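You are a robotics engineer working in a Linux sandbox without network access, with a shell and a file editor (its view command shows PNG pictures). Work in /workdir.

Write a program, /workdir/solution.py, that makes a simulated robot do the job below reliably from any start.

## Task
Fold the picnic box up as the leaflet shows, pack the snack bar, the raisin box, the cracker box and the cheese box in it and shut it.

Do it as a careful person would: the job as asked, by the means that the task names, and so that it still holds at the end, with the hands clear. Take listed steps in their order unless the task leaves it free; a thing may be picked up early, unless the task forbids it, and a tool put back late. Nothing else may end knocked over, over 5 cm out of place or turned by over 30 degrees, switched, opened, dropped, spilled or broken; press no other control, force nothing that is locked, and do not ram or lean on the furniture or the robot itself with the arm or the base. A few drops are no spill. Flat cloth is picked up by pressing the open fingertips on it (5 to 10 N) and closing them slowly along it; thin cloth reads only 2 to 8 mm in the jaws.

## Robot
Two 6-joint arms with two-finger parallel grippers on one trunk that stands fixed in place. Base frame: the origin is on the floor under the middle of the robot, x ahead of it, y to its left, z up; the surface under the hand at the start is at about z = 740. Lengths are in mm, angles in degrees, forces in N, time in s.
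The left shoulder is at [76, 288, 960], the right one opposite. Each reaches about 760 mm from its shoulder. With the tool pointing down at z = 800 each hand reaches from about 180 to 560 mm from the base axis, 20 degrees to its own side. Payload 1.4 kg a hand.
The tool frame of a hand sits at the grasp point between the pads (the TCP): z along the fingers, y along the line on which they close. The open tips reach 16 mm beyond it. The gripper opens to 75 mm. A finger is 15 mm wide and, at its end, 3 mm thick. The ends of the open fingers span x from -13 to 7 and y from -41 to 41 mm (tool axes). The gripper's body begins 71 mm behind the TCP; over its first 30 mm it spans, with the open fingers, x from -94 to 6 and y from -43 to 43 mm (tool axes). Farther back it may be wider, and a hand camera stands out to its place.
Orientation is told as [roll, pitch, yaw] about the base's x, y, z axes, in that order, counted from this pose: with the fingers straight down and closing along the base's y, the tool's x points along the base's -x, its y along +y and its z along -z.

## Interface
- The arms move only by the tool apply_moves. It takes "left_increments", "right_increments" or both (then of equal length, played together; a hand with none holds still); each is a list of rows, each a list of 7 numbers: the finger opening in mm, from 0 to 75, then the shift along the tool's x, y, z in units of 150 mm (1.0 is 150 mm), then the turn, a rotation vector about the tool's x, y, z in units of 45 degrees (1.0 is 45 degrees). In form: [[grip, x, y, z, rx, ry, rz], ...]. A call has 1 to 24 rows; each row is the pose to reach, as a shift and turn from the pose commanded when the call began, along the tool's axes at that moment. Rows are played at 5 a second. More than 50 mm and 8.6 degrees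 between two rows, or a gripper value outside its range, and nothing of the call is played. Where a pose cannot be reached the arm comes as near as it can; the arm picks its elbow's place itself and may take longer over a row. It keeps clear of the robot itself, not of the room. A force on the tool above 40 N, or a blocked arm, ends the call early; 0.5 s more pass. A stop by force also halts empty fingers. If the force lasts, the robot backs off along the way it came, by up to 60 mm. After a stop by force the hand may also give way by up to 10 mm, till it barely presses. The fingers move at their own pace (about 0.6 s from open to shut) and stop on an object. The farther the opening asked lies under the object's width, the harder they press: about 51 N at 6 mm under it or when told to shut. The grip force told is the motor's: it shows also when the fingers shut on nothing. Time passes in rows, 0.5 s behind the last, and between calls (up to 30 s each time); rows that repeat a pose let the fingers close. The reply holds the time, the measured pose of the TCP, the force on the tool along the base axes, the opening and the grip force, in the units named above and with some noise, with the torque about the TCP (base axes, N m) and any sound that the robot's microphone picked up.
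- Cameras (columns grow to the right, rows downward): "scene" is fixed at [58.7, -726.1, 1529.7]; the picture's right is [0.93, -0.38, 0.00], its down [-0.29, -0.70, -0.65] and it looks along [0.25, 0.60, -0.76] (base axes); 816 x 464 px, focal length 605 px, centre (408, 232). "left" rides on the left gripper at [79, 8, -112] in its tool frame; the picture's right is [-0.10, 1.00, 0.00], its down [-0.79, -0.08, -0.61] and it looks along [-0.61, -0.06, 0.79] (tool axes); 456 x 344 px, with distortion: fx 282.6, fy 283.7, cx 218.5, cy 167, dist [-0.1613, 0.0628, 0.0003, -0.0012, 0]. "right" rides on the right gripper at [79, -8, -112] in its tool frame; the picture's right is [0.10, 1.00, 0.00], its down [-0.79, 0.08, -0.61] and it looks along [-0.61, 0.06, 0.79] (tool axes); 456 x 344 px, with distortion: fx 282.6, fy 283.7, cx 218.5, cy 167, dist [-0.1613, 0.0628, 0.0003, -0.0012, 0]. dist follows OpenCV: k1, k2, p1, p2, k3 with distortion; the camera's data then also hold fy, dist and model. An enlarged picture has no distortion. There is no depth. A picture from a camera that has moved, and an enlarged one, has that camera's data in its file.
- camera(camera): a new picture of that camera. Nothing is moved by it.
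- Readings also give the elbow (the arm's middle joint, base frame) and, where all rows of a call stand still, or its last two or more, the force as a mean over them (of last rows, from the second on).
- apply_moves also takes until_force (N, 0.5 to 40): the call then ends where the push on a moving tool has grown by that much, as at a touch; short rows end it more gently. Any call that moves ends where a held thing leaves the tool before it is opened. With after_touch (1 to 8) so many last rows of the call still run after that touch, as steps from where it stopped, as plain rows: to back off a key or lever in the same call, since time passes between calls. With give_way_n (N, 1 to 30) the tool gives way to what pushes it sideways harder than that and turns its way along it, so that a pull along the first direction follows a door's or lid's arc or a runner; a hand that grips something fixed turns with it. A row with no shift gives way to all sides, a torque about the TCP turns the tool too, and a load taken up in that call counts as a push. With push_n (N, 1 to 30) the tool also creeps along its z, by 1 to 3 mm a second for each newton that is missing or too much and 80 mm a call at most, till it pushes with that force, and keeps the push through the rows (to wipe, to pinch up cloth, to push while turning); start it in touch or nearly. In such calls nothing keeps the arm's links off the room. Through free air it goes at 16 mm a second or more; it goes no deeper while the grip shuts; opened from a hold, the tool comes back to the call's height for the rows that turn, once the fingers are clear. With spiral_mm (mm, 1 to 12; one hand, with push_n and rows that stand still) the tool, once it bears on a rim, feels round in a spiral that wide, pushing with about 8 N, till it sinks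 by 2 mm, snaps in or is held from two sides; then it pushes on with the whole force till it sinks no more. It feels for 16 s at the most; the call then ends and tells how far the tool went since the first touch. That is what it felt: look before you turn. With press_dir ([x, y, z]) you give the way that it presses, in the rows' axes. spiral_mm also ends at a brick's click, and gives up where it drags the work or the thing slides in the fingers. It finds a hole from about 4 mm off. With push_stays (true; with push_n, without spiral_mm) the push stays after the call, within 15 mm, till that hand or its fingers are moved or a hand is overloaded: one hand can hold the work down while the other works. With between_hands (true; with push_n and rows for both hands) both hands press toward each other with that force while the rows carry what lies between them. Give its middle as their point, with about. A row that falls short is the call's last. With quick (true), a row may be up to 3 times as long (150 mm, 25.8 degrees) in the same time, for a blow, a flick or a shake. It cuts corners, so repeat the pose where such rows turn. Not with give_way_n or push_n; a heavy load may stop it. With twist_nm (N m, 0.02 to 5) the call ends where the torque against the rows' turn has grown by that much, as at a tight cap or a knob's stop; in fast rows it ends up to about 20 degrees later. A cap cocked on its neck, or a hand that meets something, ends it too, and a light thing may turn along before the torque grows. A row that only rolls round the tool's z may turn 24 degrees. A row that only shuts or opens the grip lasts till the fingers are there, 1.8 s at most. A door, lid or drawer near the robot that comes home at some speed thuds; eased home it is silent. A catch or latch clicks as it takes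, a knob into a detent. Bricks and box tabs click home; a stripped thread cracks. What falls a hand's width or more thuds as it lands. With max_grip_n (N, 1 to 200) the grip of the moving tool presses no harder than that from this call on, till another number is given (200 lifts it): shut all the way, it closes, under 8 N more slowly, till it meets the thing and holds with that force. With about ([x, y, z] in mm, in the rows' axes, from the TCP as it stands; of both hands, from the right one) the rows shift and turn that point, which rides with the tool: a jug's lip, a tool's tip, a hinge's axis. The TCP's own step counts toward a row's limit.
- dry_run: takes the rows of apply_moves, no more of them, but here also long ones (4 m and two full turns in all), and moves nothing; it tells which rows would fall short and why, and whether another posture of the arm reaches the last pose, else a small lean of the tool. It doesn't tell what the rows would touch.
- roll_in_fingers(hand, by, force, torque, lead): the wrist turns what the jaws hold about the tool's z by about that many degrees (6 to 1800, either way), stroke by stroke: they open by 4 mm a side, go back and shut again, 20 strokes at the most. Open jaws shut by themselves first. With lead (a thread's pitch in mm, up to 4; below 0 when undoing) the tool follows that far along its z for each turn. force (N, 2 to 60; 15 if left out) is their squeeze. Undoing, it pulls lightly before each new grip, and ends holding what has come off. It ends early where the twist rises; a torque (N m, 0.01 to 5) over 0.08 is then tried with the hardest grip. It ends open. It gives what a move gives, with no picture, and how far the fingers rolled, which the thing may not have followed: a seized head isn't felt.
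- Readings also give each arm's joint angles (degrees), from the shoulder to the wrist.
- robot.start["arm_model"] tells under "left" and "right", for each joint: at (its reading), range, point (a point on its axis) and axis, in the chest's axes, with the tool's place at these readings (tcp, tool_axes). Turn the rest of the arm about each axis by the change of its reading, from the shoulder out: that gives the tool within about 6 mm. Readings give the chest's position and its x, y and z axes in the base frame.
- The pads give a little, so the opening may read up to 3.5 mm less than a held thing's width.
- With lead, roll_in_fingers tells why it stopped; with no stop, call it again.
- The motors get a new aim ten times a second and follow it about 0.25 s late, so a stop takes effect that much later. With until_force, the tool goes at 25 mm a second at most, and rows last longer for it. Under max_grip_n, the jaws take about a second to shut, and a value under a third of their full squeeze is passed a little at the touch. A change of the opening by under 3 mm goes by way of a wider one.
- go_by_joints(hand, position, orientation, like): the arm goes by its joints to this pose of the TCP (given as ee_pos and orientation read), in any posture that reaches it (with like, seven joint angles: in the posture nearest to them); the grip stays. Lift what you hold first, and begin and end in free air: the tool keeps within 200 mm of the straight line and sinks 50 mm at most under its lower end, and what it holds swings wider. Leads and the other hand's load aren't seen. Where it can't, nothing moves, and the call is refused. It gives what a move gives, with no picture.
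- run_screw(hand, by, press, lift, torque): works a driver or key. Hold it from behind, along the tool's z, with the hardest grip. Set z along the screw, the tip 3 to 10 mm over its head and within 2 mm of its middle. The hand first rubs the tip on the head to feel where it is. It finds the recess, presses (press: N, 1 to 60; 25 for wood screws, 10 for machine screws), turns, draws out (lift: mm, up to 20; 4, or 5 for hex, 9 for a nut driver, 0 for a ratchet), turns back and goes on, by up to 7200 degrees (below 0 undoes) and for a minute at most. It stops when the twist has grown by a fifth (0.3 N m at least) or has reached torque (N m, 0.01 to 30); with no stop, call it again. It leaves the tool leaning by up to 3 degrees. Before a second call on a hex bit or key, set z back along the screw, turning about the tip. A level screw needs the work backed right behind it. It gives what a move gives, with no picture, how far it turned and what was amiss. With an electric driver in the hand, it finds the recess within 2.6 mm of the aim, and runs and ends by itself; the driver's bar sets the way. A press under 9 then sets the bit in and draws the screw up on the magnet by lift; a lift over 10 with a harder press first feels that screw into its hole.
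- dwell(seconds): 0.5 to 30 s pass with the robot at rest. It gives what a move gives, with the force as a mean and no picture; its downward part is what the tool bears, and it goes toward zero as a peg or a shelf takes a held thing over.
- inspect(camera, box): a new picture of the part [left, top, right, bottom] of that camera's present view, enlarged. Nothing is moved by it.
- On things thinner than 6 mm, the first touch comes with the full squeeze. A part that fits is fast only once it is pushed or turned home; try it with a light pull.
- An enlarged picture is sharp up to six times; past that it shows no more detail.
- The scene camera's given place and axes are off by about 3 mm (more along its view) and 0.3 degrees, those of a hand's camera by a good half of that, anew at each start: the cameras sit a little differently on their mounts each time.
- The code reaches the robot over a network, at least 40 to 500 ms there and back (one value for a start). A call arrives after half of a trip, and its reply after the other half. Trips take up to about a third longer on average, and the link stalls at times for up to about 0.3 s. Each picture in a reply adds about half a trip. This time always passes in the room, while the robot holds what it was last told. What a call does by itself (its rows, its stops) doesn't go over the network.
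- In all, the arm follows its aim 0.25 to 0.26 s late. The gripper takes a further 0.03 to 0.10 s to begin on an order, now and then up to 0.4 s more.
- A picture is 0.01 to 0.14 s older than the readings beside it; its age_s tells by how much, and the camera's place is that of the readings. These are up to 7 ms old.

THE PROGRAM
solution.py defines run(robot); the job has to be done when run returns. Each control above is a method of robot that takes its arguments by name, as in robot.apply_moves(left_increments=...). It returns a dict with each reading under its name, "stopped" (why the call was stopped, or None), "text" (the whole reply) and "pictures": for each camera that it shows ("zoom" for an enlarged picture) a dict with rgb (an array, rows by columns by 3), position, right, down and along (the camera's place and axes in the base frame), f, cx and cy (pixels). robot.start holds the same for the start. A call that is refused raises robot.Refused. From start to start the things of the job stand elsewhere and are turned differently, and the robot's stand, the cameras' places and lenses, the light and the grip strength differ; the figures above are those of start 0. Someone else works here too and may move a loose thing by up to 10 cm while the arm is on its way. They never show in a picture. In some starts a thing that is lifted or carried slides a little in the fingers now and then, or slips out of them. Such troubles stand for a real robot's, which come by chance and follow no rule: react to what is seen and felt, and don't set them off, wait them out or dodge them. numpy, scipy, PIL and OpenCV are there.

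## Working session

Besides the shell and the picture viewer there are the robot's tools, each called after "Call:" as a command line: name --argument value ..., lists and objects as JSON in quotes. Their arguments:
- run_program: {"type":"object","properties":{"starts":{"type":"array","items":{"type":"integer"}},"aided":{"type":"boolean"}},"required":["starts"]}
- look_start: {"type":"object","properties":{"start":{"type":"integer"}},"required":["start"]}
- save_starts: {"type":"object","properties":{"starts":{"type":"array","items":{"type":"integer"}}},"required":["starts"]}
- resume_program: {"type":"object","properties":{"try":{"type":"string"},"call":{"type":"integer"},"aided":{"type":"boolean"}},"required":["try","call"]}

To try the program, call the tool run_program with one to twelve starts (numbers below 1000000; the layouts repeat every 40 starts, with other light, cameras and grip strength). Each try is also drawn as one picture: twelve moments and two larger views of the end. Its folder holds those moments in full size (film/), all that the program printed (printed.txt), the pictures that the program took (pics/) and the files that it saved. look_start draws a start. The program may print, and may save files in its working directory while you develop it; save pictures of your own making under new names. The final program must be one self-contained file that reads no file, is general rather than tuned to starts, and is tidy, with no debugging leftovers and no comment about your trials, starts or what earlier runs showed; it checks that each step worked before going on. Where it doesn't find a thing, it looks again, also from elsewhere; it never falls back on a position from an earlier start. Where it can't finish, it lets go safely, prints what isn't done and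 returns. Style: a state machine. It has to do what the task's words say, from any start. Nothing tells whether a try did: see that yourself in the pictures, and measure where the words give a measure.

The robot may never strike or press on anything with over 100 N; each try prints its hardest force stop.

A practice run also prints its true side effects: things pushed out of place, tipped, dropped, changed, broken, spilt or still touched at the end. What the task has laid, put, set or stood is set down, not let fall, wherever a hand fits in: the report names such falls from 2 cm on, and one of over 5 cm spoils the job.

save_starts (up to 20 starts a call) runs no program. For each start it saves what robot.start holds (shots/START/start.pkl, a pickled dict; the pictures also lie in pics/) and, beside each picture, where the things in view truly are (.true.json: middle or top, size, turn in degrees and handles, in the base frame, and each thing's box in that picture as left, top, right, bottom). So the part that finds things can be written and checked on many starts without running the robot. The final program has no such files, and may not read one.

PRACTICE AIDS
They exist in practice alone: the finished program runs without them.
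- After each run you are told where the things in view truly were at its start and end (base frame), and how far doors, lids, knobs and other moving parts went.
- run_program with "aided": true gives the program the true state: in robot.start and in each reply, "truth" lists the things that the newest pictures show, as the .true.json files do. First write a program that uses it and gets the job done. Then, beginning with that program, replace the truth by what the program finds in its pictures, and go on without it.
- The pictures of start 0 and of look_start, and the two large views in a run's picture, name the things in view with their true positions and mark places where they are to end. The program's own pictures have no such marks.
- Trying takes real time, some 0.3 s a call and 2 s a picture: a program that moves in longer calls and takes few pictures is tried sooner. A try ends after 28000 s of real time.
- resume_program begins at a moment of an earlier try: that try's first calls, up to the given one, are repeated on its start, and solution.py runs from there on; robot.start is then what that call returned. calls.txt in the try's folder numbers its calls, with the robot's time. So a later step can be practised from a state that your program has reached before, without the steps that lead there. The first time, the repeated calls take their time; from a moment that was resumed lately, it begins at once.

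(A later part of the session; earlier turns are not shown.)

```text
truly, at the end (base frame, mm): picnic box middle [389.0, 6.0, 741.0], turned -86.0 degrees; snack bar middle [391.0, 461.0, 750.0], turned -164.0 degrees; picnic box inside top [393.0, 6.0, 743.0], turned -86.0 degrees; raisin box middle [571.0, 462.0, 768.0], turned 16.0 degrees; cracker box middle [329.0, -458.0, 768.0], turned -15.0 degrees; cheese box middle [443.0, -441.0, 765.0], turned 22.0 degrees; picnic box left inner wall middle [374.0, 215.0, 743.0], turned to 0.5 degrees (shut 90.0, open 0.0); picnic box left wall top middle [376.0, 180.0, 742.0], turned to 0.9 degrees (shut 90.0, open 0.0); picnic box right wall top middle [400.0, -143.0, 794.0], turned to 16.0 degrees (shut 90.0, open 0.0); picnic box right inner wall middle [399.0, -127.0, 823.0], turned to 56.7 degrees (shut 90.0, open 0.0); picnic box left outer wall middle [379.0, 146.0, 742.0], turned to 0.5 degrees (shut 90.0, open 0.0); picnic box right outer wall middle [398.0, -122.0, 766.0], turned to 51.0 degrees (shut 90.0, open 0.0); picnic box left front ear middle [330.0, 107.0, 781.0], turned to 89.0 degrees (shut 90.0, open 0.0); picnic box right front ear middle [346.0, -103.0, 781.0], turned to 89.1 degrees (shut 90.0, open 0.0); picnic box left back ear middle [433.0, 125.0, 781.0], turned to 69.8 degrees (shut 90.0, open 0.0); picnic box left lid wing middle [487.0, 128.0, 866.0], turned to 40.4 degrees (shut 90.0, open 0.0)
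truly, parts that move: picnic box left outer wall turns from 90 (shut) to 0 (open) degrees: 0 at the start, -3.9 to 0.6 on the way, 0.5 at the end; picnic box left front ear turns from 90 (shut) to 0 (open) degrees: -0 at the start, -22.8 to 155.8 on the way, 89 at the end; picnic box left wall top turns from 90 (shut) to 0 (open) degrees: 0 at the start, 0 to 3.1 on the way, 0.9 at the end; picnic box front wall turns from 90 (shut) to 0 (open) degrees: 0 at the start, 0 to 127.3 on the way, 66.7 at the end; picnic box right outer wall turns from 90 (shut) to 0 (open) degrees: 0 at the start, -0.3 to 90.7 on the way, 51 at the end; picnic box right wall top turns from 90 (shut) to 0 (open) degrees: 0 at the start, -1.1 to 23.4 on the way, 16 at the end; picnic box right back ear turns from 90 (shut) to 0 (open) degrees: 0 at the start, -39 to 149.7 on the way, 85.5 at the end; picnic box right inner wall turns from 90 (shut) to 0 (open) degrees: 0 at the start, -2.4 to 98.8 on the way, 56.7 at the end
Trying to roll over the right side wall: a move was cut short, stopped in row 6 (right hand): the force on the tool passed its limit at 51 N (the readings are from after the stop); the commanded pose is now the measured one.
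Trying to roll over the right side wall: the back wall leans back too far.
Trying to roll over the right side wall: the back wall leans back too far.
Trying to roll over the right side wall: the back wall leans back too far.
Trying to roll over the right side wall: the back wall leans back too far.
Trying to roll over the right side wall: the back wall leans back too far.
292 end tip [-117, -457, 144] d [-2, 0, 0] a 1 F [0, 0, 1] H 0 | 389 6 4 RT16 RI57 RO51 LFE89 RFE89 LW40 LBE70

start 65: the program ran to its end; ended at 862 s after 349 calls; force stops 0; side effects: none; picture: runs/070_start65/film.png
truly, at the start (base frame, mm): picnic box middle [367.0, 30.0, 741.0], turned -98.0 degrees; snack bar middle [384.0, 349.0, 750.0], turned 1.0 degrees; picnic box inside top [371.0, 29.0, 743.0], turned -98.0 degrees; raisin box middle [548.0, 254.0, 768.0], turned 111.0 degrees; cracker box middle [243.0, -382.0, 768.0], turned 159.0 degrees; cheese box middle [389.0, -461.0, 765.0], turned -19.0 degrees; picnic box right inner wall middle [336.0, -177.0, 741.0], turned to 0.0 degrees (shut 90.0, open 0.0); picnic box right wall top middle [341.0, -143.0, 741.0], turned to 0.0 degrees (shut 90.0, open 0.0); picnic box left front ear middle [291.0, 177.0, 741.0], turned to -0.0 degrees (shut 90.0, open 0.0); picnic box right outer wall middle [346.0, -109.0, 741.0], turned to 0.0 degrees (shut 90.0, open 0.0); picnic box left outer wall middle [387.0, 168.0, 741.0], turned to 0.0 degrees (shut 90.0, open 0.0); picnic box front wall middle [270.0, 44.0, 741.0], turned to 0.0 degrees (shut 90.0, open 0.0); picnic box right back ear middle [443.0, -118.0, 741.0], turned to 0.0 degrees (shut 90.0, open 0.0); picnic box left wall top middle [392.0, 203.0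, 741.0], turned to 0.0 degrees (shut 90.0, open 0.0); picnic box right front ear middle [251.0, -90.0, 741.0], turned to -0.0 degrees (shut 90.0, open 0.0); picnic box left inner wall middle [397.0, 237.0, 741.0], turned to 0.0 degrees (shut 90.0, open 0.0)
truly, at the end (base frame, mm): picnic box middle [398.0, 4.0, 741.0], turned -91.0 degrees; picnic box left wall top middle [400.0, 109.0, 804.0], turned to 91.9 degrees (shut 90.0, open 0.0); picnic box right wall top middle [396.0, -101.0, 804.0], turned to 92.6 degrees (shut 90.0, open 0.0); picnic box left front ear middle [361.0, 110.0, 774.0], turned to 89.6 degrees (shut 90.0, open 0.0); picnic box right front ear middle [357.0, -100.0, 774.0], turned to 89.6 degrees (shut 90.0, open 0.0); picnic box left outer wall middle [400.0, 113.0, 773.0], turned to 89.6 degrees (shut 90.0, open 0.0); picnic box right outer wall middle [396.0, -105.0, 773.0], turned to 89.6 degrees (shut 90.0, open 0.0); picnic box left lid wing middle [399.0, 101.0, 779.0], turned to 91.1 degrees (shut 90.0, open 0.0); picnic box left inner wall middle [400.0, 105.0, 773.0], turned to 87.5 degrees (shut 90.0, open 0.0); picnic box right lid wing middle [396.0, -93.0, 779.0], turned to 90.7 degrees (shut 90.0, open 0.0); picnic box right inner wall middle [396.0, -97.0, 773.0], turned to 86.7 degrees (shut 90.0, open 0.0); picnic box lid middle [398.0, 4.0, 802.0], turned to 90.9 degrees (shut 90.0, open 0.0); picnic box front wall middle [329.0, 5.0, 773.0], turned to 86.3 degrees (shut 90.0, open 0.0); picnic box tuck flap middle [334.0, 5.0, 772.0], turned to 88.7 degrees (shut 90.0, open 0.0); picnic box back wall middle [464.0, 3.0, 773.0], turned to 91.2 degrees (shut 90.0, open 0.0)
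truly, parts that move: picnic box right inner wall turns from 90 (shut) to 0 (open) degrees: 0 at the start, -9.2 to 111 on the way, 86.7 at the end; picnic box right wall top turns from 90 (shut) to 0 (open) degrees: 0 at the start, -7.3 to 94.8 on the way, 92.6 at the end; picnic box left front ear turns from 90 (shut) to 0 (open) degrees: -0 at the start, -22.5 to 155.2 on the way, 89.6 at the end; picnic box right outer wall turns from 90 (shut) to 0 (open) degrees: 0 at the start, -0.1 to 90 on the way, 89.6 at the end; picnic box left outer wall turns from 90 (shut) to 0 (open) degrees: 0 at the start, -0.1 to 90.4 on the way, 89.6 at the end; picnic box front wall turns from 90 (shut) to 0 (open) degrees: 0 at the start, 0 to 126.2 on the way, 86.3 at the end; picnic box right back ear turns from 90 (shut) to 0 (open) degrees: 0 at the start, -39.5 to 152.8 on the way, 89.6 at the end; picnic box left wall top turns from 90 (shut) to 0 (open) degrees: 0 at the start, 0 to 98 on the way, 91.9 at the end
349 end tip [-40, -177, 138] d [-2, 1, 0] a 0 F [1, 1, 0] H 2 | 398 4 -1 LT92 RT93 LFE90 RFE90 LO90 RO90 LW91 LI88 RW91 RI87 LBE90

start 66: the program ran to its end; ended at 619 s after 323 calls; force stops 0; side effects: none; picture: runs/070_start66/film.png
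truly, at the start (base frame, mm): picnic box middle [326.0, 108.0, 741.0], turned -92.0 degrees; snack bar middle [514.0, 352.0, 750.0], turned 173.0 degrees; picnic box inside top [330.0, 107.0, 743.0], turned -92.0 degrees; raisin box middle [408.0, 457.0, 768.0], turned -98.0 degrees; cracker box middle [267.0, -279.0, 768.0], turned -177.0 degrees; cheese box middle [535.0, -160.0, 765.0], turned -53.0 degrees; picnic box left inner wall middle [333.0, 317.0, 741.0], turned to 0.0 degrees (shut 90.0, open 0.0); picnic box left wall top middle [332.0, 282.0, 741.0], turned to 0.0 degrees (shut 90.0, open 0.0); picnic box left front ear middle [234.0, 246.0, 741.0], turned to -0.0 degrees (shut 90.0, open 0.0); picnic box right inner wall middle [319.0, -102.0, 741.0], turned to 0.0 degrees (shut 90.0, open 0.0); picnic box left outer wall middle [330.0, 247.0, 741.0], turned to 0.0 degrees (shut 90.0, open 0.0); picnic box right wall top middle [320.0, -67.0, 741.0], turned to 0.0 degrees (shut 90.0, open 0.0); picnic box left back ear middle [427.0, 239.0, 741.0], turned to 0.0 degrees (shut 90.0, open 0.0)
truly, at the end (base frame, mm): picnic box middle [276.0, 49.0, 742.0], turned -94.0 degrees; snack bar middle [569.0, 462.0, 750.0], turned -165.0 degrees; picnic box inside top [280.0, 49.0, 743.0], turned -94.0 degrees; raisin box middle [408.0, 457.0, 768.0], turned -98.0 degrees; cracker box middle [391.0, -458.0, 768.0], turned 165.0 degrees; cheese box middle [499.0, -457.0, 765.0], turned -15.0 degrees; picnic box left inner wall middle [292.0, 258.0, 742.0], turned to -0.0 degrees (shut 90.0, open 0.0); picnic box left wall top middle [289.0, 224.0, 742.0], turned to 0.7 degrees (shut 90.0, open 0.0); picnic box left outer wall middle [286.0, 189.0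, 742.0], turned to 0.0 degrees (shut 90.0, open 0.0); picnic box left back ear middle [383.0, 177.0, 742.0], turned to 0.0 degrees (shut 90.0, open 0.0); picnic box left front ear middle [190.0, 191.0, 742.0], turned to 0.0 degrees (shut 90.0, open 0.0); picnic box right inner wall middle [261.0, -159.0, 742.0], turned to -0.0 degrees (shut 90.0, open 0.0); picnic box right wall top middle [263.0, -125.0, 742.0], turned to 0.9 degrees (shut 90.0, open 0.0); picnic box left lid wing middle [481.0, 155.0, 742.0], turned to 0.0 degrees (shut 90.0, open 0.0); picnic box right back ear middle [363.0, -92.0, 742.0], turned to 0.1 degrees (shut 90.0, open 0.0); picnic box right outer wall middle [266.0, -90.0, 741.0], turned to -0.0 degrees (shut 90.0, open 0.0)
truly, parts that move: picnic box left inner wall turns from 90 (shut) to 0 (open) degrees: 0 at the start, 0 to 0 on the way, -0 at the end; picnic box left wall top turns from 90 (shut) to 0 (open) degrees: 0 at the start, 0 to 0.8 on the way, 0.7 at the end; picnic box left front ear turns from 90 (shut) to 0 (open) degrees: -0 at the start, -0 to -0 on the way, 0 at the end; picnic box right inner wall turns from 90 (shut) to 0 (open) degrees: 0 at the start, 0 to 0 on the way, -0 at the end; picnic box left outer wall turns from 90 (shut) to 0 (open) degrees: 0 at the start, -0.1 to 0.1 on the way, 0 at the end; picnic box right wall top turns from 90 (shut) to 0 (open) degrees: 0 at the start, 0 to 0.9 on the way, 0.9 at the end; picnic box left back ear turns from 90 (shut) to 0 (open) degrees: 0 at the start, 0 to 0.1 on the way, 0 at the end; picnic box left lid wing turns from 90 (shut) to 0 (open) degrees: 0 at the start, 0 to 0 on the way, 0 at the end
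Trying to fold up the back wall: the box does not slide.
Trying to fold up the back wall: the box does not slide.
Trying to fold up the back wall: the box does not slide.
Trying to fold up the back wall: the box does not slide.
Trying to fold up the back wall: the box does not slide.
Trying to fold up the back wall: the box does not slide.
323 end tip [75, -504, 142] d [-1, -1, -2] a 0 F [0, 0, 0] H -1 | 276 49 -4

start 67: the program ran to its end; ended at 623 s after 319 calls; force stops 0; side effects: none; picture: runs/070_start67/film.png
truly, at the start (base frame, mm): picnic box middle [424.0, -61.0, 741.0], turned -67.0 degrees; snack bar middle [317.0, 360.0, 750.0], turned -92.0 degrees; picnic box inside top [428.0, -59.0, 743.0], turned -67.0 degrees; raisin box middle [466.0, 232.0, 768.0], turned 65.0 degrees; cracker box middle [531.0, -395.0, 768.0], turned -134.0 degrees; cheese box middle [412.0, -416.0, 765.0], turned 27.0 degrees; picnic box left wall top middle [356.0, 100.0, 741.0], turned to 0.0 degrees (shut 90.0, open 0.0); picnic box left outer wall middle [369.0, 68.0, 741.0], turned to 0.0 degrees (shut 90.0, open 0.0); picnic box left front ear middle [282.0, 25.0, 741.0], turned to -0.0 degrees (shut 90.0, open 0.0); picnic box left inner wall middle [342.0, 132.0, 741.0], turned to 0.0 degrees (shut 90.0, open 0.0); picnic box left back ear middle [460.0, 101.0, 741.0], turned to 0.0 degrees (shut 90.0, open 0.0); picnic box front wall middle [334.0, -99.0, 741.0], turned to 0.0 degrees (shut 90.0, open 0.0); picnic box right front ear middle [388.0, -223.0, 741.0], turned to -0.0 degrees (shut 90.0, open 0.0); picnic box back wall middle [514.0, -23.0, 741.0], turned to -0.0 degrees (shut 90.0, open 0.0); picnic box right outer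 wall middle [479.0, -190.0, 741.0], turned to 0.0 degrees (shut 90.0, open 0.0); picnic box left lid wing middle [557.0, 127.0, 741.0], turned to 0.0 degrees (shut 90.0, open 0.0)
truly, at the end (base frame, mm): picnic box middle [384.0, -3.0, 741.0], turned -88.0 degrees; snack bar middle [495.0, 463.0, 750.0], turned -165.0 degrees; picnic box inside top [388.0, -3.0, 743.0], turned -88.0 degrees; raisin box middle [314.0, 459.0, 768.0], turned -14.0 degrees; cracker box middle [498.0, -453.0, 768.0], turned 165.0 degrees; cheese box middle [386.0, -454.0, 765.0], turned -15.0 degrees; picnic box right inner wall middle [393.0, -212.0, 742.0], turned to -0.2 degrees (shut 90.0, open 0.0); picnic box left inner wall middle [375.0, 206.0, 743.0], turned to 0.5 degrees (shut 90.0, open 0.0); picnic box right wall top middle [391.0, -178.0, 742.0], turned to 0.4 degrees (shut 90.0, open 0.0); picnic box left wall top middle [377.0, 172.0, 742.0], turned to 0.9 degrees (shut 90.0, open 0.0); picnic box right front ear middle [309.0, -141.0, 768.0], turned to -3.9 degrees (shut 90.0, open 0.0); picnic box right outer wall middle [390.0, -143.0, 742.0], turned to 0.3 degrees (shut 90.0, open 0.0); picnic box left outer wall middle [378.0, 137.0, 742.0], turned to 0.2 degrees (shut 90.0, open 0.0); picnic box left lid wing middle [468.0, 118.0, 870.0], turned to 30.9 degrees (shut 90.0, open 0.0); picnic box left front ear middle [328.0, 97.0, 782.0], turned to 94.6 degrees (shut 90.0, open 0.0); picnic box right lid wing middle [490.0, -119.0, 866.0], turned to 0.1 degrees (shut 90.0, open 0.0)
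truly, parts that move: picnic box left wall top turns from 90 (shut) to 0 (open) degrees: 0 at the start, 0 to 1.2 on the way, 0.9 at the end; picnic box left outer wall turns from 90 (shut) to 0 (open) degrees: 0 at the start, -0.8 to 1.5 on the way, 0.2 at the end; picnic box left front ear turns from 90 (shut) to 0 (open) degrees: -0 at the start, -0 to 157.9 on the way, 94.6 at the end; picnic box left inner wall turns from 90 (shut) to 0 (open) degrees: 0 at the start, 0 to 0.7 on the way, 0.5 at the end; picnic box left back ear turns from 90 (shut) to 0 (open) degrees: 0 at the start, -39.1 to 151 on the way, 90.2 at the end; picnic box front wall turns from 90 (shut) to 0 (open) degrees: 0 at the start, 0 to 126.1 on the way, 65.1 at the end; picnic box right front ear turns from 90 (shut) to 0 (open) degrees: -0 at the start, -22.6 to 68.4 on the way, -3.9 at the end; picnic box back wall turns from 90 (shut) to 0 (open) degrees: -0 at the start, -0 to 151 on the way, 74.4 at the end
Trying to fold in the left ears: an ear does not stay in.
Trying to fold in the left ears: an ear does not stay in.
Trying to fold in the left ears: an ear does not stay in.
Trying to fold in the left ears: an ear does not stay in.
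Trying to fold in the left ears: an ear does not stay in.
Trying to fold in the left ears: an ear does not stay in.
319 end tip [-63, 472, 143] d [0, -1, -1] a 0 F [-1, 0, 1] H 1 | 384 -3 2 RFE-4 LW31 LFE95

start 68: the program ran to its end; ended at 707 s after 352 calls; force stops 0; side effects: none; picture: runs/070_start68/film.png
truly, at the start (base frame, mm): picnic box middle [284.0, 28.0, 741.0], turned -81.0 degrees; snack bar middle [340.0, 422.0, 750.0], turned 97.0 degrees; picnic box inside top [288.0, 29.0, 743.0], turned -81.0 degrees; raisin box middle [392.0, 254.0, 768.0], turned -118.0 degrees; cracker box middle [584.0, -253.0, 768.0], turned -51.0 degrees; cheese box middle [354.0, -269.0, 765.0], turned 30.0 degrees; picnic box left back ear middle [358.0, 177.0, 741.0], turned to 0.0 degrees (shut 90.0, open 0.0); picnic box left wall top middle [256.0, 201.0, 741.0], turned to 0.0 degrees (shut 90.0, open 0.0); picnic box left outer wall middle [262.0, 167.0, 741.0], turned to 0.0 degrees (shut 90.0, open 0.0); picnic box left inner wall middle [251.0, 235.0, 741.0], turned to 0.0 degrees (shut 90.0, open 0.0); picnic box left lid wing middle [458.0, 179.0, 741.0], turned to 0.0 degrees (shut 90.0, open 0.0); picnic box back wall middle [381.0, 44.0, 741.0], turned to -0.0 degrees (shut 90.0, open 0.0); picnic box left front ear middle [167.0, 146.0, 741.0], turned to -0.0 degrees (shut 90.0, open 0.0); picnic box lid middle [476.0, 59.0, 741.0], turned to -0.0 degrees (shut 90.0, open 0.0); picnic box front wall middle [188.0, 13.0, 741.0], turned to 0.0 degrees (shut 90.0, open 0.0); picnic box right inner wall middle [318.0, -178.0, 741.0], turned to 0.0 degrees (shut 90.0, open 0.0)
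truly, at the end (base frame, mm): picnic box middle [398.0, 1.0, 741.0], turned -86.0 degrees; picnic box left wall top middle [390.0, 106.0, 804.0], turned to 92.4 degrees (shut 90.0, open 0.0); picnic box right wall top middle [407.0, -104.0, 804.0], turned to 92.4 degrees (shut 90.0, open 0.0); picnic box right front ear middle [368.0, -107.0, 774.0], turned to 89.6 degrees (shut 90.0, open 0.0); picnic box left front ear middle [351.0, 103.0, 774.0], turned to 89.6 degrees (shut 90.0, open 0.0); picnic box left outer wall middle [390.0, 109.0, 773.0], turned to 89.6 degrees (shut 90.0, open 0.0); picnic box left lid wing middle [390.0, 97.0, 779.0], turned to 90.1 degrees (shut 90.0, open 0.0); picnic box left inner wall middle [390.0, 102.0, 773.0], turned to 86.9 degrees (shut 90.0, open 0.0); picnic box right outer wall middle [407.0, -107.0, 773.0], turned to 89.6 degrees (shut 90.0, open 0.0); picnic box right lid wing middle [406.0, -96.0, 779.0], turned to 90.2 degrees (shut 90.0, open 0.0); picnic box right inner wall middle [406.0, -100.0, 773.0], turned to 86.9 degrees (shut 90.0, open 0.0); picnic box lid middle [399.0, 1.0, 802.0], turned to 90.8 degrees (shut 90.0, open 0.0); picnic box front wall middle [330.0, -5.0, 773.0], turned to 85.9 degrees (shut 90.0, open 0.0); picnic box tuck flap middle [335.0, -4.0, 772.0], turned to 88.7 degrees (shut 90.0, open 0.0); picnic box back wall middle [464.0, 6.0, 773.0], turned to 91.2 degrees (shut 90.0, open 0.0); leaflet middle [778.0, -50.0, 873.0], turned -84.0 degrees
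truly, parts that move: picnic box left back ear turns from 90 (shut) to 0 (open) degrees: 0 at the start, -39.1 to 149.3 on the way, 89.6 at the end; picnic box left wall top turns from 90 (shut) to 0 (open) degrees: 0 at the start, 0 to 98.2 on the way, 92.4 at the end; picnic box left outer wall turns from 90 (shut) to 0 (open) degrees: 0 at the start, -0.2 to 90.4 on the way, 89.6 at the end; picnic box left inner wall turns from 90 (shut) to 0 (open) degrees: 0 at the start, 0 to 110.1 on the way, 86.9 at the end; picnic box left lid wing turns from 90 (shut) to 0 (open) degrees: 0 at the start, 0 to 156.9 on the way, 90.1 at the end; picnic box back wall turns from 90 (shut) to 0 (open) degrees: -0 at the start, -0 to 151.2 on the way, 91.2 at the end; picnic box left front ear turns from 90 (shut) to 0 (open) degrees: -0 at the start, -0 to 154.8 on the way, 89.6 at the end; picnic box lid turns from 90 (shut) to 0 (open) degrees: -0 at the start, -1.2 to 90.9 on the way, 90.8 at the end
352 end tip [-54, -174, 138] d [-1, 0, 1] a 0 F [0, 0, 0] H 0 | 398 1 4 LT92 RT92 RFE90 LFE90 LO90 LW90 LI87 RO90 RW90 RI87

start 69: the program ran to its end; ended at 848 s after 357 calls; force stops 0; side effects: none; picture: runs/070_start69/film.png
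truly, at the start (base frame, mm): picnic box middle [275.0, 53.0, 741.0], turned -104.0 degrees; snack bar middle [372.0, 478.0, 750.0], turned 60.0 degrees; picnic box inside top [279.0, 52.0, 743.0], turned -104.0 degrees; raisin box middle [311.0, 329.0, 768.0], turned -156.0 degrees; cracker box middle [511.0, -209.0, 768.0], turned -56.0 degrees; cheese box middle [288.0, -255.0, 765.0], turned 24.0 degrees; picnic box right back ear middle [336.0, -101.0, 741.0], turned to 0.0 degrees (shut 90.0, open 0.0); picnic box right outer wall middle [241.0, -82.0, 741.0], turned to 0.0 degrees (shut 90.0, open 0.0); picnic box right wall top middle [232.0, -116.0, 741.0], turned to 0.0 degrees (shut 90.0, open 0.0); picnic box right inner wall middle [224.0, -150.0, 741.0], turned to 0.0 degrees (shut 90.0, open 0.0); picnic box right lid wing middle [435.0, -112.0, 741.0], turned to 0.0 degrees (shut 90.0, open 0.0); picnic box back wall middle [370.0, 29.0, 741.0], turned to -0.0 degrees (shut 90.0, open 0.0); picnic box left outer wall middle [310.0, 189.0, 741.0], turned to 0.0 degrees (shut 90.0, open 0.0); picnic box lid middle [464.0, 5.0, 741.0], turned to -0.0 degrees (shut 90.0, open 0.0); picnic box left wall top middle [318.0, 223.0, 741.0], turned to 0.0 degrees (shut 90.0, open 0.0); picnic box left front ear middle [215.0, 208.0, 741.0], turned to -0.0 degrees (shut 90.0, open 0.0)
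truly, at the end (base frame, mm): picnic box middle [416.0, -14.0, 741.0], turned -96.0 degrees; picnic box right wall top middle [405.0, -119.0, 805.0], turned to 89.5 degrees (shut 90.0, open 0.0); picnic box left wall top middle [427.0, 90.0, 805.0], turned to 80.7 degrees (shut 90.0, open 0.0); picnic box left front ear middle [388.0, 94.0, 774.0], turned to 89.6 degrees (shut 90.0, open 0.0); picnic box right outer wall middle [405.0, -122.0, 773.0], turned to 89.6 degrees (shut 90.0, open 0.0); picnic box right front ear middle [367.0, -115.0, 774.0], turned to 89.6 degrees (shut 90.0, open 0.0); picnic box right lid wing middle [405.0, -110.0, 779.0], turned to 93.0 degrees (shut 90.0, open 0.0); picnic box right inner wall middle [405.0, -115.0, 774.0], turned to 89.8 degrees (shut 90.0, open 0.0); picnic box left outer wall middle [427.0, 93.0, 773.0], turned to 89.6 degrees (shut 90.0, open 0.0); picnic box left lid wing middle [425.0, 81.0, 779.0], turned to 92.5 degrees (shut 90.0, open 0.0); picnic box left inner wall middle [426.0, 86.0, 775.0], turned to 98.6 degrees (shut 90.0, open 0.0); picnic box lid middle [416.0, -15.0, 802.0], turned to 90.9 degrees (shut 90.0, open 0.0); picnic box front wall middle [348.0, -7.0, 773.0], turned to 86.4 degrees (shut 90.0, open 0.0); picnic box tuck flap middle [352.0, -8.0, 772.0], turned to 88.7 degrees (shut 90.0, open 0.0); picnic box back wall middle [481.0, -21.0, 773.0], turned to 91.2 degrees (shut 90.0, open 0.0); leaflet middle [758.0, -3.0, 873.0], turned -103.0 degrees
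truly, parts that move: picnic box right back ear turns from 90 (shut) to 0 (open) degrees: 0 at the start, -39.2 to 151.7 on the way, 89.6 at the end; picnic box right outer wall turns from 90 (shut) to 0 (open) degrees: 0 at the start, -0.1 to 90.4 on the way, 89.6 at the end; picnic box right wall top turns from 90 (shut) to 0 (open) degrees: 0 at the start, -6.7 to 98 on the way, 89.5 at the end; picnic box right inner wall turns from 90 (shut) to 0 (open) degrees: 0 at the start, -7.9 to 112.1 on the way, 89.8 at the end; picnic box right lid wing turns from 90 (shut) to 0 (open) degrees: 0 at the start, 0 to 161.1 on the way, 93 at the end; picnic box back wall turns from 90 (shut) to 0 (open) degrees: -0 at the start, -0 to 151.7 on the way, 91.2 at the end; picnic box left outer wall turns from 90 (shut) to 0 (open) degrees: 0 at the start, -3.3 to 90.4 on the way, 89.6 at the end; picnic box lid turns from 90 (shut) to 0 (open) degrees: -0 at the start, -3.1 to 90.9 on the way, 90.9 at the end
357 end tip [-17, -178, 136] d [1, 3, -2] a 0 F [3, 1, 0] H 0 | 416 -14 -6 RT90 LT81 LFE90 RO90 RFE90 RW93 RI90 LO90 LW92 LI99 LBE90

start 70: the program ran to its end; ended at 765 s after 379 calls; force stops 1, the hardest at 40 N; side effects: none; picture: runs/070_start70/film.png
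truly, at the start (base frame, mm): picnic box middle [419.0, 38.0, 741.0], turned -78.0 degrees; snack bar middle [365.0, 425.0, 750.0], turned -62.0 degrees; picnic box inside top [423.0, 39.0, 743.0], turned -78.0 degrees; raisin box middle [563.0, 380.0, 768.0], turned -36.0 degrees; cracker box middle [310.0, -245.0, 768.0], turned -152.0 degrees; cheese box middle [563.0, -293.0, 765.0], turned -154.0 degrees; picnic box right front ear middle [351.0, -113.0, 741.0], turned to -0.0 degrees (shut 90.0, open 0.0); picnic box front wall middle [323.0, 18.0, 741.0], turned to 0.0 degrees (shut 90.0, open 0.0); picnic box right outer wall middle [447.0, -99.0, 741.0], turned to 0.0 degrees (shut 90.0, open 0.0); picnic box right wall top middle [454.0, -133.0, 741.0], turned to 0.0 degrees (shut 90.0, open 0.0); picnic box right inner wall middle [461.0, -167.0, 741.0], turned to 0.0 degrees (shut 90.0, open 0.0); picnic box left front ear middle [297.0, 151.0, 741.0], turned to -0.0 degrees (shut 90.0, open 0.0); picnic box left wall top middle [383.0, 210.0, 741.0], turned to 0.0 degrees (shut 90.0, open 0.0); picnic box left outer wall middle [390.0, 175.0, 741.0], turned to 0.0 degrees (shut 90.0, open 0.0); picnic box left inner wall middle [376.0, 243.0, 741.0], turned to 0.0 degrees (shut 90.0, open 0.0); picnic box right back ear middle [541.0, -74.0, 741.0], turned to 0.0 degrees (shut 90.0, open 0.0)
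truly, at the end (base frame, mm): picnic box middle [415.0, 4.0, 741.0], turned -88.0 degrees; picnic box left wall top middle [410.0, 109.0, 804.0], turned to 93.2 degrees (shut 90.0, open 0.0); picnic box right wall top middle [419.0, -101.0, 804.0], turned to 92.1 degrees (shut 90.0, open 0.0); picnic box right front ear middle [380.0, -103.0, 774.0], turned to 89.5 degrees (shut 90.0, open 0.0); picnic box left front ear middle [371.0, 107.0, 774.0], turned to 89.5 degrees (shut 90.0, open 0.0); picnic box left outer wall middle [410.0, 112.0, 773.0], turned to 89.6 degrees (shut 90.0, open 0.0); picnic box left lid wing middle [410.0, 101.0, 779.0], turned to 90.3 degrees (shut 90.0, open 0.0); picnic box left inner wall middle [411.0, 105.0, 773.0], turned to 86.2 degrees (shut 90.0, open 0.0); picnic box right outer wall middle [419.0, -105.0, 773.0], turned to 89.6 degrees (shut 90.0, open 0.0); picnic box right lid wing middle [418.0, -93.0, 779.0], turned to 91.2 degrees (shut 90.0, open 0.0); picnic box right inner wall middle [419.0, -98.0, 773.0], turned to 87.3 degrees (shut 90.0, open 0.0); picnic box lid middle [415.0, 4.0, 802.0], turned to 90.8 degrees (shut 90.0, open 0.0); picnic box front wall middle [346.0, 1.0, 773.0], turned to 85.2 degrees (shut 90.0, open 0.0); picnic box tuck flap middle [351.0, 1.0, 772.0], turned to 88.7 degrees (shut 90.0, open 0.0); picnic box back wall middle [481.0, 7.0, 773.0], turned to 91.2 degrees (shut 90.0, open 0.0)
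truly, parts that move: picnic box right front ear turns from 90 (shut) to 0 (open) degrees: -0 at the start, -22.6 to 154.9 on the way, 89.5 at the end; picnic box front wall turns from 90 (shut) to 0 (open) degrees: 0 at the start, 0 to 126.2 on the way, 85.2 at the end; picnic box right outer wall turns from 90 (shut) to 0 (open) degrees: 0 at the start, -0.1 to 90.4 on the way, 89.6 at the end; picnic box right wall top turns from 90 (shut) to 0 (open) degrees: 0 at the start, 0 to 98.2 on the way, 92.1 at the end; picnic box right inner wall turns from 90 (shut) to 0 (open) degrees: 0 at the start, -0.2 to 110.4 on the way, 87.3 at the end; picnic box left front ear turns from 90 (shut) to 0 (open) degrees: -0 at the start, -0 to 153.5 on the way, 89.5 at the end; picnic box left wall top turns from 90 (shut) to 0 (open) degrees: 0 at the start, 0 to 98.7 on the way, 93.2 at the end; picnic box left outer wall turns from 90 (shut) to 0 (open) degrees: 0 at the start, -0.1 to 90.1 on the way, 89.6 at the end
Trying to fold up the back wall: a move was cut short, stopped in row 5 (right hand): the force on the tool passed its limit at 40 N (the readings are from after the stop); the commanded pose is now the measured one.
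379 end tip [-46, -175, 136] d [0, 1, -1] a 0 F [3, 0, 0] H 0 | 415 4 2 LT93 RT92 RFE90 LFE90 LO90 LW90 LI86 RO90 RW91 RI87 li91 fr85 tu89

start 71: the program ran to its end; ended at 898 s after 423 calls; force stops 0; side effects: none; picture: runs/070_start71/film.png
truly, at the start (base frame, mm): picnic box middle [312.0, 33.0, 741.0], turned -88.0 degrees; snack bar middle [491.0, 394.0, 750.0], turned -162.0 degrees; picnic box inside top [316.0, 33.0, 743.0], turned -88.0 degrees; raisin box middle [462.0, 240.0, 768.0], turned -52.0 degrees; cracker box middle [328.0, -249.0, 768.0], turned 50.0 degrees; cheese box middle [565.0, -181.0, 765.0], turned -69.0 degrees; picnic box right outer wall middle [318.0, -107.0, 741.0], turned to 0.0 degrees (shut 90.0, open 0.0); picnic box left outer wall middle [307.0, 173.0, 741.0], turned to 0.0 degrees (shut 90.0, open 0.0); picnic box left back ear middle [404.0, 172.0, 741.0], turned to 0.0 degrees (shut 90.0, open 0.0); picnic box left wall top middle [305.0, 208.0, 741.0], turned to 0.0 degrees (shut 90.0, open 0.0); picnic box right wall top middle [319.0, -142.0, 741.0], turned to 0.0 degrees (shut 90.0, open 0.0); picnic box left inner wall middle [304.0, 242.0, 741.0], turned to 0.0 degrees (shut 90.0, open 0.0); picnic box right back ear middle [415.0, -98.0, 741.0], turned to 0.0 degrees (shut 90.0, open 0.0); picnic box right inner wall middle [321.0, -176.0, 741.0], turned to 0.0 degrees (shut 90.0, open 0.0); picnic box right front ear middle [221.0, -106.0, 741.0], turned to -0.0 degrees (shut 90.0, open 0.0); picnic box back wall middle [411.0, 37.0, 741.0], turned to -0.0 degrees (shut 90.0, open 0.0)
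truly, at the end (base frame, mm): picnic box middle [388.0, 9.0, 741.0], turned -85.0 degrees; picnic box left wall top middle [378.0, 114.0, 804.0], turned to 92.2 degrees (shut 90.0, open 0.0); picnic box right wall top middle [398.0, -95.0, 805.0], turned to 86.2 degrees (shut 90.0, open 0.0); picnic box right front ear middle [359.0, -99.0, 774.0], turned to 89.6 degrees (shut 90.0, open 0.0); picnic box left front ear middle [339.0, 110.0, 774.0], turned to 89.6 degrees (shut 90.0, open 0.0); picnic box left outer wall middle [377.0, 117.0, 773.0], turned to 89.6 degrees (shut 90.0, open 0.0); picnic box right outer wall middle [398.0, -99.0, 773.0], turned to 89.6 degrees (shut 90.0, open 0.0); picnic box left lid wing middle [378.0, 106.0, 779.0], turned to 90.0 degrees (shut 90.0, open 0.0); picnic box right lid wing middle [396.0, -87.0, 779.0], turned to 91.0 degrees (shut 90.0, open 0.0); picnic box left inner wall middle [378.0, 110.0, 773.0], turned to 87.1 degrees (shut 90.0, open 0.0); picnic box right inner wall middle [397.0, -92.0, 774.0], turned to 93.1 degrees (shut 90.0, open 0.0); picnic box lid middle [388.0, 9.0, 802.0], turned to 90.9 degrees (shut 90.0, open 0.0); picnic box front wall middle [319.0, 3.0, 773.0], turned to 85.8 degrees (shut 90.0, open 0.0); picnic box tuck flap middle [324.0, 3.0, 772.0], turned to 88.7 degrees (shut 90.0, open 0.0); picnic box back wall middle [453.0, 16.0, 773.0], turned to 91.2 degrees (shut 90.0, open 0.0)
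truly, parts that move: picnic box right outer wall turns from 90 (shut) to 0 (open) degrees: 0 at the start, -0.1 to 90.4 on the way, 89.6 at the end; picnic box left outer wall turns from 90 (shut) to 0 (open) degrees: 0 at the start, -0.2 to 90.4 on the way, 89.6 at the end; picnic box left back ear turns from 90 (shut) to 0 (open) degrees: 0 at the start, -38.6 to 150.1 on the way, 89.6 at the end; picnic box left wall top turns from 90 (shut) to 0 (open) degrees: 0 at the start, 0 to 98.3 on the way, 92.2 at the end; picnic box right wall top turns from 90 (shut) to 0 (open) degrees: 0 at the start, 0 to 87.4 on the way, 86.2 at the end; picnic box left inner wall turns from 90 (shut) to 0 (open) degrees: 0 at the start, 0 to 109.4 on the way, 87.1 at the end; picnic box right back ear turns from 90 (shut) to 0 (open) degrees: 0 at the start, -42 to 152.2 on the way, 89.6 at the end; picnic box right inner wall turns from 90 (shut) to 0 (open) degrees: 0 at the start, -0.2 to 111.9 on the way, 93.1 at the end
Trying to roll over the left side wall: it springs open.
Trying to roll over the left side wall: it springs open.
Trying to roll over the left side wall: it springs open.
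423 end tip [-53, -172, 135] d [1, 0, -2] a 0 F [1, 1, 0] H 2 | 388 9 5 LT92 RT86 RFE90 LFE90 LO90 RO90 LW90 RW91 LI87 RI93 LBE90

start 72: the program ran to its end; ended at 766 s after 387 calls; force stops 0; side effects: none; picture: runs/070_start72/film.png
truly, at the start (base frame, mm): picnic box middle [318.0, -54.0, 741.0], turned -61.0 degrees; snack bar middle [429.0, 341.0, 750.0], turned 66.0 degrees; picnic box inside top [321.0, -52.0, 743.0], turned -61.0 degrees; raisin box middle [370.0, 209.0, 768.0], turned 65.0 degrees; cracker box middle [532.0, -294.0, 768.0], turned -139.0 degrees; cheese box middle [246.0, -424.0, 765.0], turned -120.0 degrees; picnic box left back ear middle [337.0, 111.0, 741.0], turned to 0.0 degrees (shut 90.0, open 0.0); picnic box right wall top middle [403.0, -206.0, 741.0], turned to 0.0 degrees (shut 90.0, open 0.0); picnic box right inner wall middle [420.0, -236.0, 741.0], turned to 0.0 degrees (shut 90.0, open 0.0); picnic box right front ear middle [299.0, -218.0, 741.0], turned to -0.0 degrees (shut 90.0, open 0.0); picnic box right outer wall middle [386.0, -176.0, 741.0], turned to 0.0 degrees (shut 90.0, open 0.0); picnic box left outer wall middle [250.0, 69.0, 741.0], turned to 0.0 degrees (shut 90.0, open 0.0); picnic box left wall top middle [233.0, 99.0, 741.0], turned to 0.0 degrees (shut 90.0, open 0.0); picnic box left inner wall middle [216.0, 129.0, 741.0], turned to 0.0 degrees (shut 90.0, open 0.0); picnic box left lid wing middle [430.0, 147.0, 741.0], turned to 0.0 degrees (shut 90.0, open 0.0); picnic box back wall middle [404.0, -6.0, 741.0], turned to -0.0 degrees (shut 90.0, open 0.0)
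truly, at the end (base frame, mm): picnic box middle [417.0, -3.0, 741.0], turned -85.0 degrees; picnic box left wall top middle [408.0, 102.0, 805.0], turned to 90.4 degrees (shut 90.0, open 0.0); picnic box right front ear middle [388.0, -111.0, 773.0], turned to 89.6 degrees (shut 90.0, open 0.0); picnic box right wall top middle [426.0, -108.0, 804.0], turned to 92.1 degrees (shut 90.0, open 0.0); picnic box left outer wall middle [407.0, 105.0, 773.0], turned to 89.6 degrees (shut 90.0, open 0.0); picnic box left lid wing middle [408.0, 93.0, 779.0], turned to 90.4 degrees (shut 90.0, open 0.0); picnic box left inner wall middle [408.0, 98.0, 773.0], turned to 89.0 degrees (shut 90.0, open 0.0); picnic box right outer wall middle [427.0, -111.0, 773.0], turned to 89.6 degrees (shut 90.0, open 0.0); picnic box right lid wing middle [425.0, -100.0, 779.0], turned to 90.1 degrees (shut 90.0, open 0.0); picnic box right inner wall middle [426.0, -104.0, 773.0], turned to 87.2 degrees (shut 90.0, open 0.0); picnic box front wall middle [349.0, -9.0, 773.0], turned to 87.0 degrees (shut 90.0, open 0.0); picnic box tuck flap middle [353.0, -9.0, 772.0], turned to 88.7 degrees (shut 90.0, open 0.0); picnic box lid middle [417.0, -3.0, 802.0], turned to 90.8 degrees (shut 90.0, open 0.0); picnic box back wall middle [483.0, 3.0, 773.0], turned to 91.2 degrees (shut 90.0, open 0.0)
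truly, parts that move: picnic box left back ear turns from 90 (shut) to 0 (open) degrees: 0 at the start, -39.3 to 150 on the way, 89.6 at the end; picnic box right wall top turns from 90 (shut) to 0 (open) degrees: 0 at the start, 0 to 98.3 on the way, 92.1 at the end; picnic box right inner wall turns from 90 (shut) to 0 (open) degrees: 0 at the start, -0.1 to 109.9 on the way, 87.2 at the end; picnic box right front ear turns from 90 (shut) to 0 (open) degrees: -0 at the start, -22.7 to 155.9 on the way, 89.6 at the end; picnic box right outer wall turns from 90 (shut) to 0 (open) degrees: 0 at the start, -0.1 to 90.4 on the way, 89.6 at the end; picnic box left outer wall turns from 90 (shut) to 0 (open) degrees: 0 at the start, -0.4 to 90.4 on the way, 89.6 at the end; picnic box left wall top turns from 90 (shut) to 0 (open) degrees: 0 at the start, 0 to 98.6 on the way, 90.4 at the end; picnic box left inner wall turns from 90 (shut) to 0 (open) degrees: 0 at the start, 0 to 109.7 on the way, 89 at the end
Trying to shut the lid: the box is not as it should be.
387 end tip [-102, -190, 135] d [-2, -1, 0] a 0 F [1, 0, 0] H 1 | 417 -3 5 LT90 RFE90 RT92 LO90 LW90 LI89 RO90 RW90 RI87 fr87 tu89 li91 ba91

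start 73: the program ran to its end; ended at 891 s after 429 calls; force stops 0; side effects: none; picture: runs/070_start73/film.png
truly, at the start (base frame, mm): picnic box middle [277.0, 91.0, 741.0], turned -99.0 degrees; snack bar middle [380.0, 436.0, 750.0], turned 98.0 degrees; picnic box inside top [281.0, 91.0, 743.0], turned -99.0 degrees; raisin box middle [525.0, 247.0, 768.0], turned -61.0 degrees; cracker box middle [376.0, -276.0, 768.0], turned -152.0 degrees; cheese box middle [400.0, -187.0, 765.0], turned -19.0 degrees; picnic box left outer wall middle [299.0, 229.0, 741.0], turned to 0.0 degrees (shut 90.0, open 0.0); picnic box left wall top middle [305.0, 264.0, 741.0], turned to 0.0 degrees (shut 90.0, open 0.0); picnic box left inner wall middle [310.0, 298.0, 741.0], turned to 0.0 degrees (shut 90.0, open 0.0); picnic box left back ear middle [394.0, 209.0, 741.0], turned to 0.0 degrees (shut 90.0, open 0.0); picnic box left front ear middle [203.0, 240.0, 741.0], turned to -0.0 degrees (shut 90.0, open 0.0); picnic box right outer wall middle [254.0, -47.0, 741.0], turned to 0.0 degrees (shut 90.0, open 0.0); picnic box right wall top middle [249.0, -81.0, 741.0], turned to 0.0 degrees (shut 90.0, open 0.0); picnic box right inner wall middle [243.0, -115.0, 741.0], turned to 0.0 degrees (shut 90.0, open 0.0); picnic box right back ear middle [351.0, -57.0, 741.0], turned to 0.0 degrees (shut 90.0, open 0.0); picnic box back wall middle [374.0, 75.0, 741.0], turned to -0.0 degrees (shut 90.0, open 0.0)
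truly, at the end (base frame, mm): picnic box left wall top middle [400.0, 106.0, 804.0], turned to 92.6 degrees (shut 90.0, open 0.0); picnic box right wall top middle [405.0, -104.0, 804.0], turned to 92.9 degrees (shut 90.0, open 0.0); picnic box right front ear middle [366.0, -105.0, 774.0], turned to 89.6 degrees (shut 90.0, open 0.0); picnic box left front ear middle [361.0, 105.0, 774.0], turned to 89.6 degrees (shut 90.0, open 0.0); picnic box left outer wall middle [399.0, 110.0, 773.0], turned to 89.6 degrees (shut 90.0, open 0.0); picnic box right outer wall middle [405.0, -107.0, 773.0], turned to 89.6 degrees (shut 90.0, open 0.0); picnic box left lid wing middle [399.0, 98.0, 779.0], turned to 90.4 degrees (shut 90.0, open 0.0); picnic box right lid wing middle [404.0, -95.0, 779.0], turned to 91.3 degrees (shut 90.0, open 0.0); picnic box left inner wall middle [400.0, 103.0, 773.0], turned to 86.8 degrees (shut 90.0, open 0.0); picnic box right inner wall middle [405.0, -100.0, 773.0], turned to 86.4 degrees (shut 90.0, open 0.0); picnic box lid middle [403.0, 1.0, 802.0], turned to 90.8 degrees (shut 90.0, open 0.0); picnic box front wall middle [334.0, -1.0, 773.0], turned to 86.0 degrees (shut 90.0, open 0.0); picnic box tuck flap middle [338.0, 0.0, 772.0], turned to 88.7 degrees (shut 90.0, open 0.0); picnic box back wall middle [468.0, 3.0, 773.0], turned to 91.2 degrees (shut 90.0, open 0.0); leaflet middle [743.0, 185.0, 873.0], turned -89.0 degrees
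truly, parts that move: picnic box left outer wall turns from 90 (shut) to 0 (open) degrees: 0 at the start, -2 to 90.4 on the way, 89.6 at the end; picnic box left wall top turns from 90 (shut) to 0 (open) degrees: 0 at the start, 0 to 98.6 on the way, 92.6 at the end; picnic box left inner wall turns from 90 (shut) to 0 (open) degrees: 0 at the start, -0.1 to 110 on the way, 86.8 at the end; picnic box left back ear turns from 90 (shut) to 0 (open) degrees: 0 at the start, -41.8 to 151.4 on the way, 89.6 at the end; picnic box left front ear turns from 90 (shut) to 0 (open) degrees: -0 at the start, -22.7 to 156 on the way, 89.6 at the end; picnic box right outer wall turns from 90 (shut) to 0 (open) degrees: 0 at the start, -0.1 to 90.4 on the way, 89.6 at the end; picnic box right wall top turns from 90 (shut) to 0 (open) degrees: 0 at the start, 0 to 98.1 on the way, 92.9 at the end; picnic box right inner wall turns from 90 (shut) to 0 (open) degrees: 0 at the start, 0 to 107.5 on the way, 86.4 at the end
Trying to fold up the back wall: the box does not slide.
429 end tip [-42, -171, 139] d [2, 3, 2] a 0 F [2, 0, 0] H 1 | 402 1 2 LT93 RT93 RFE90 LFE90 LO90 RO90 LW90 RW91 LI87 RI86 LBE90
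```

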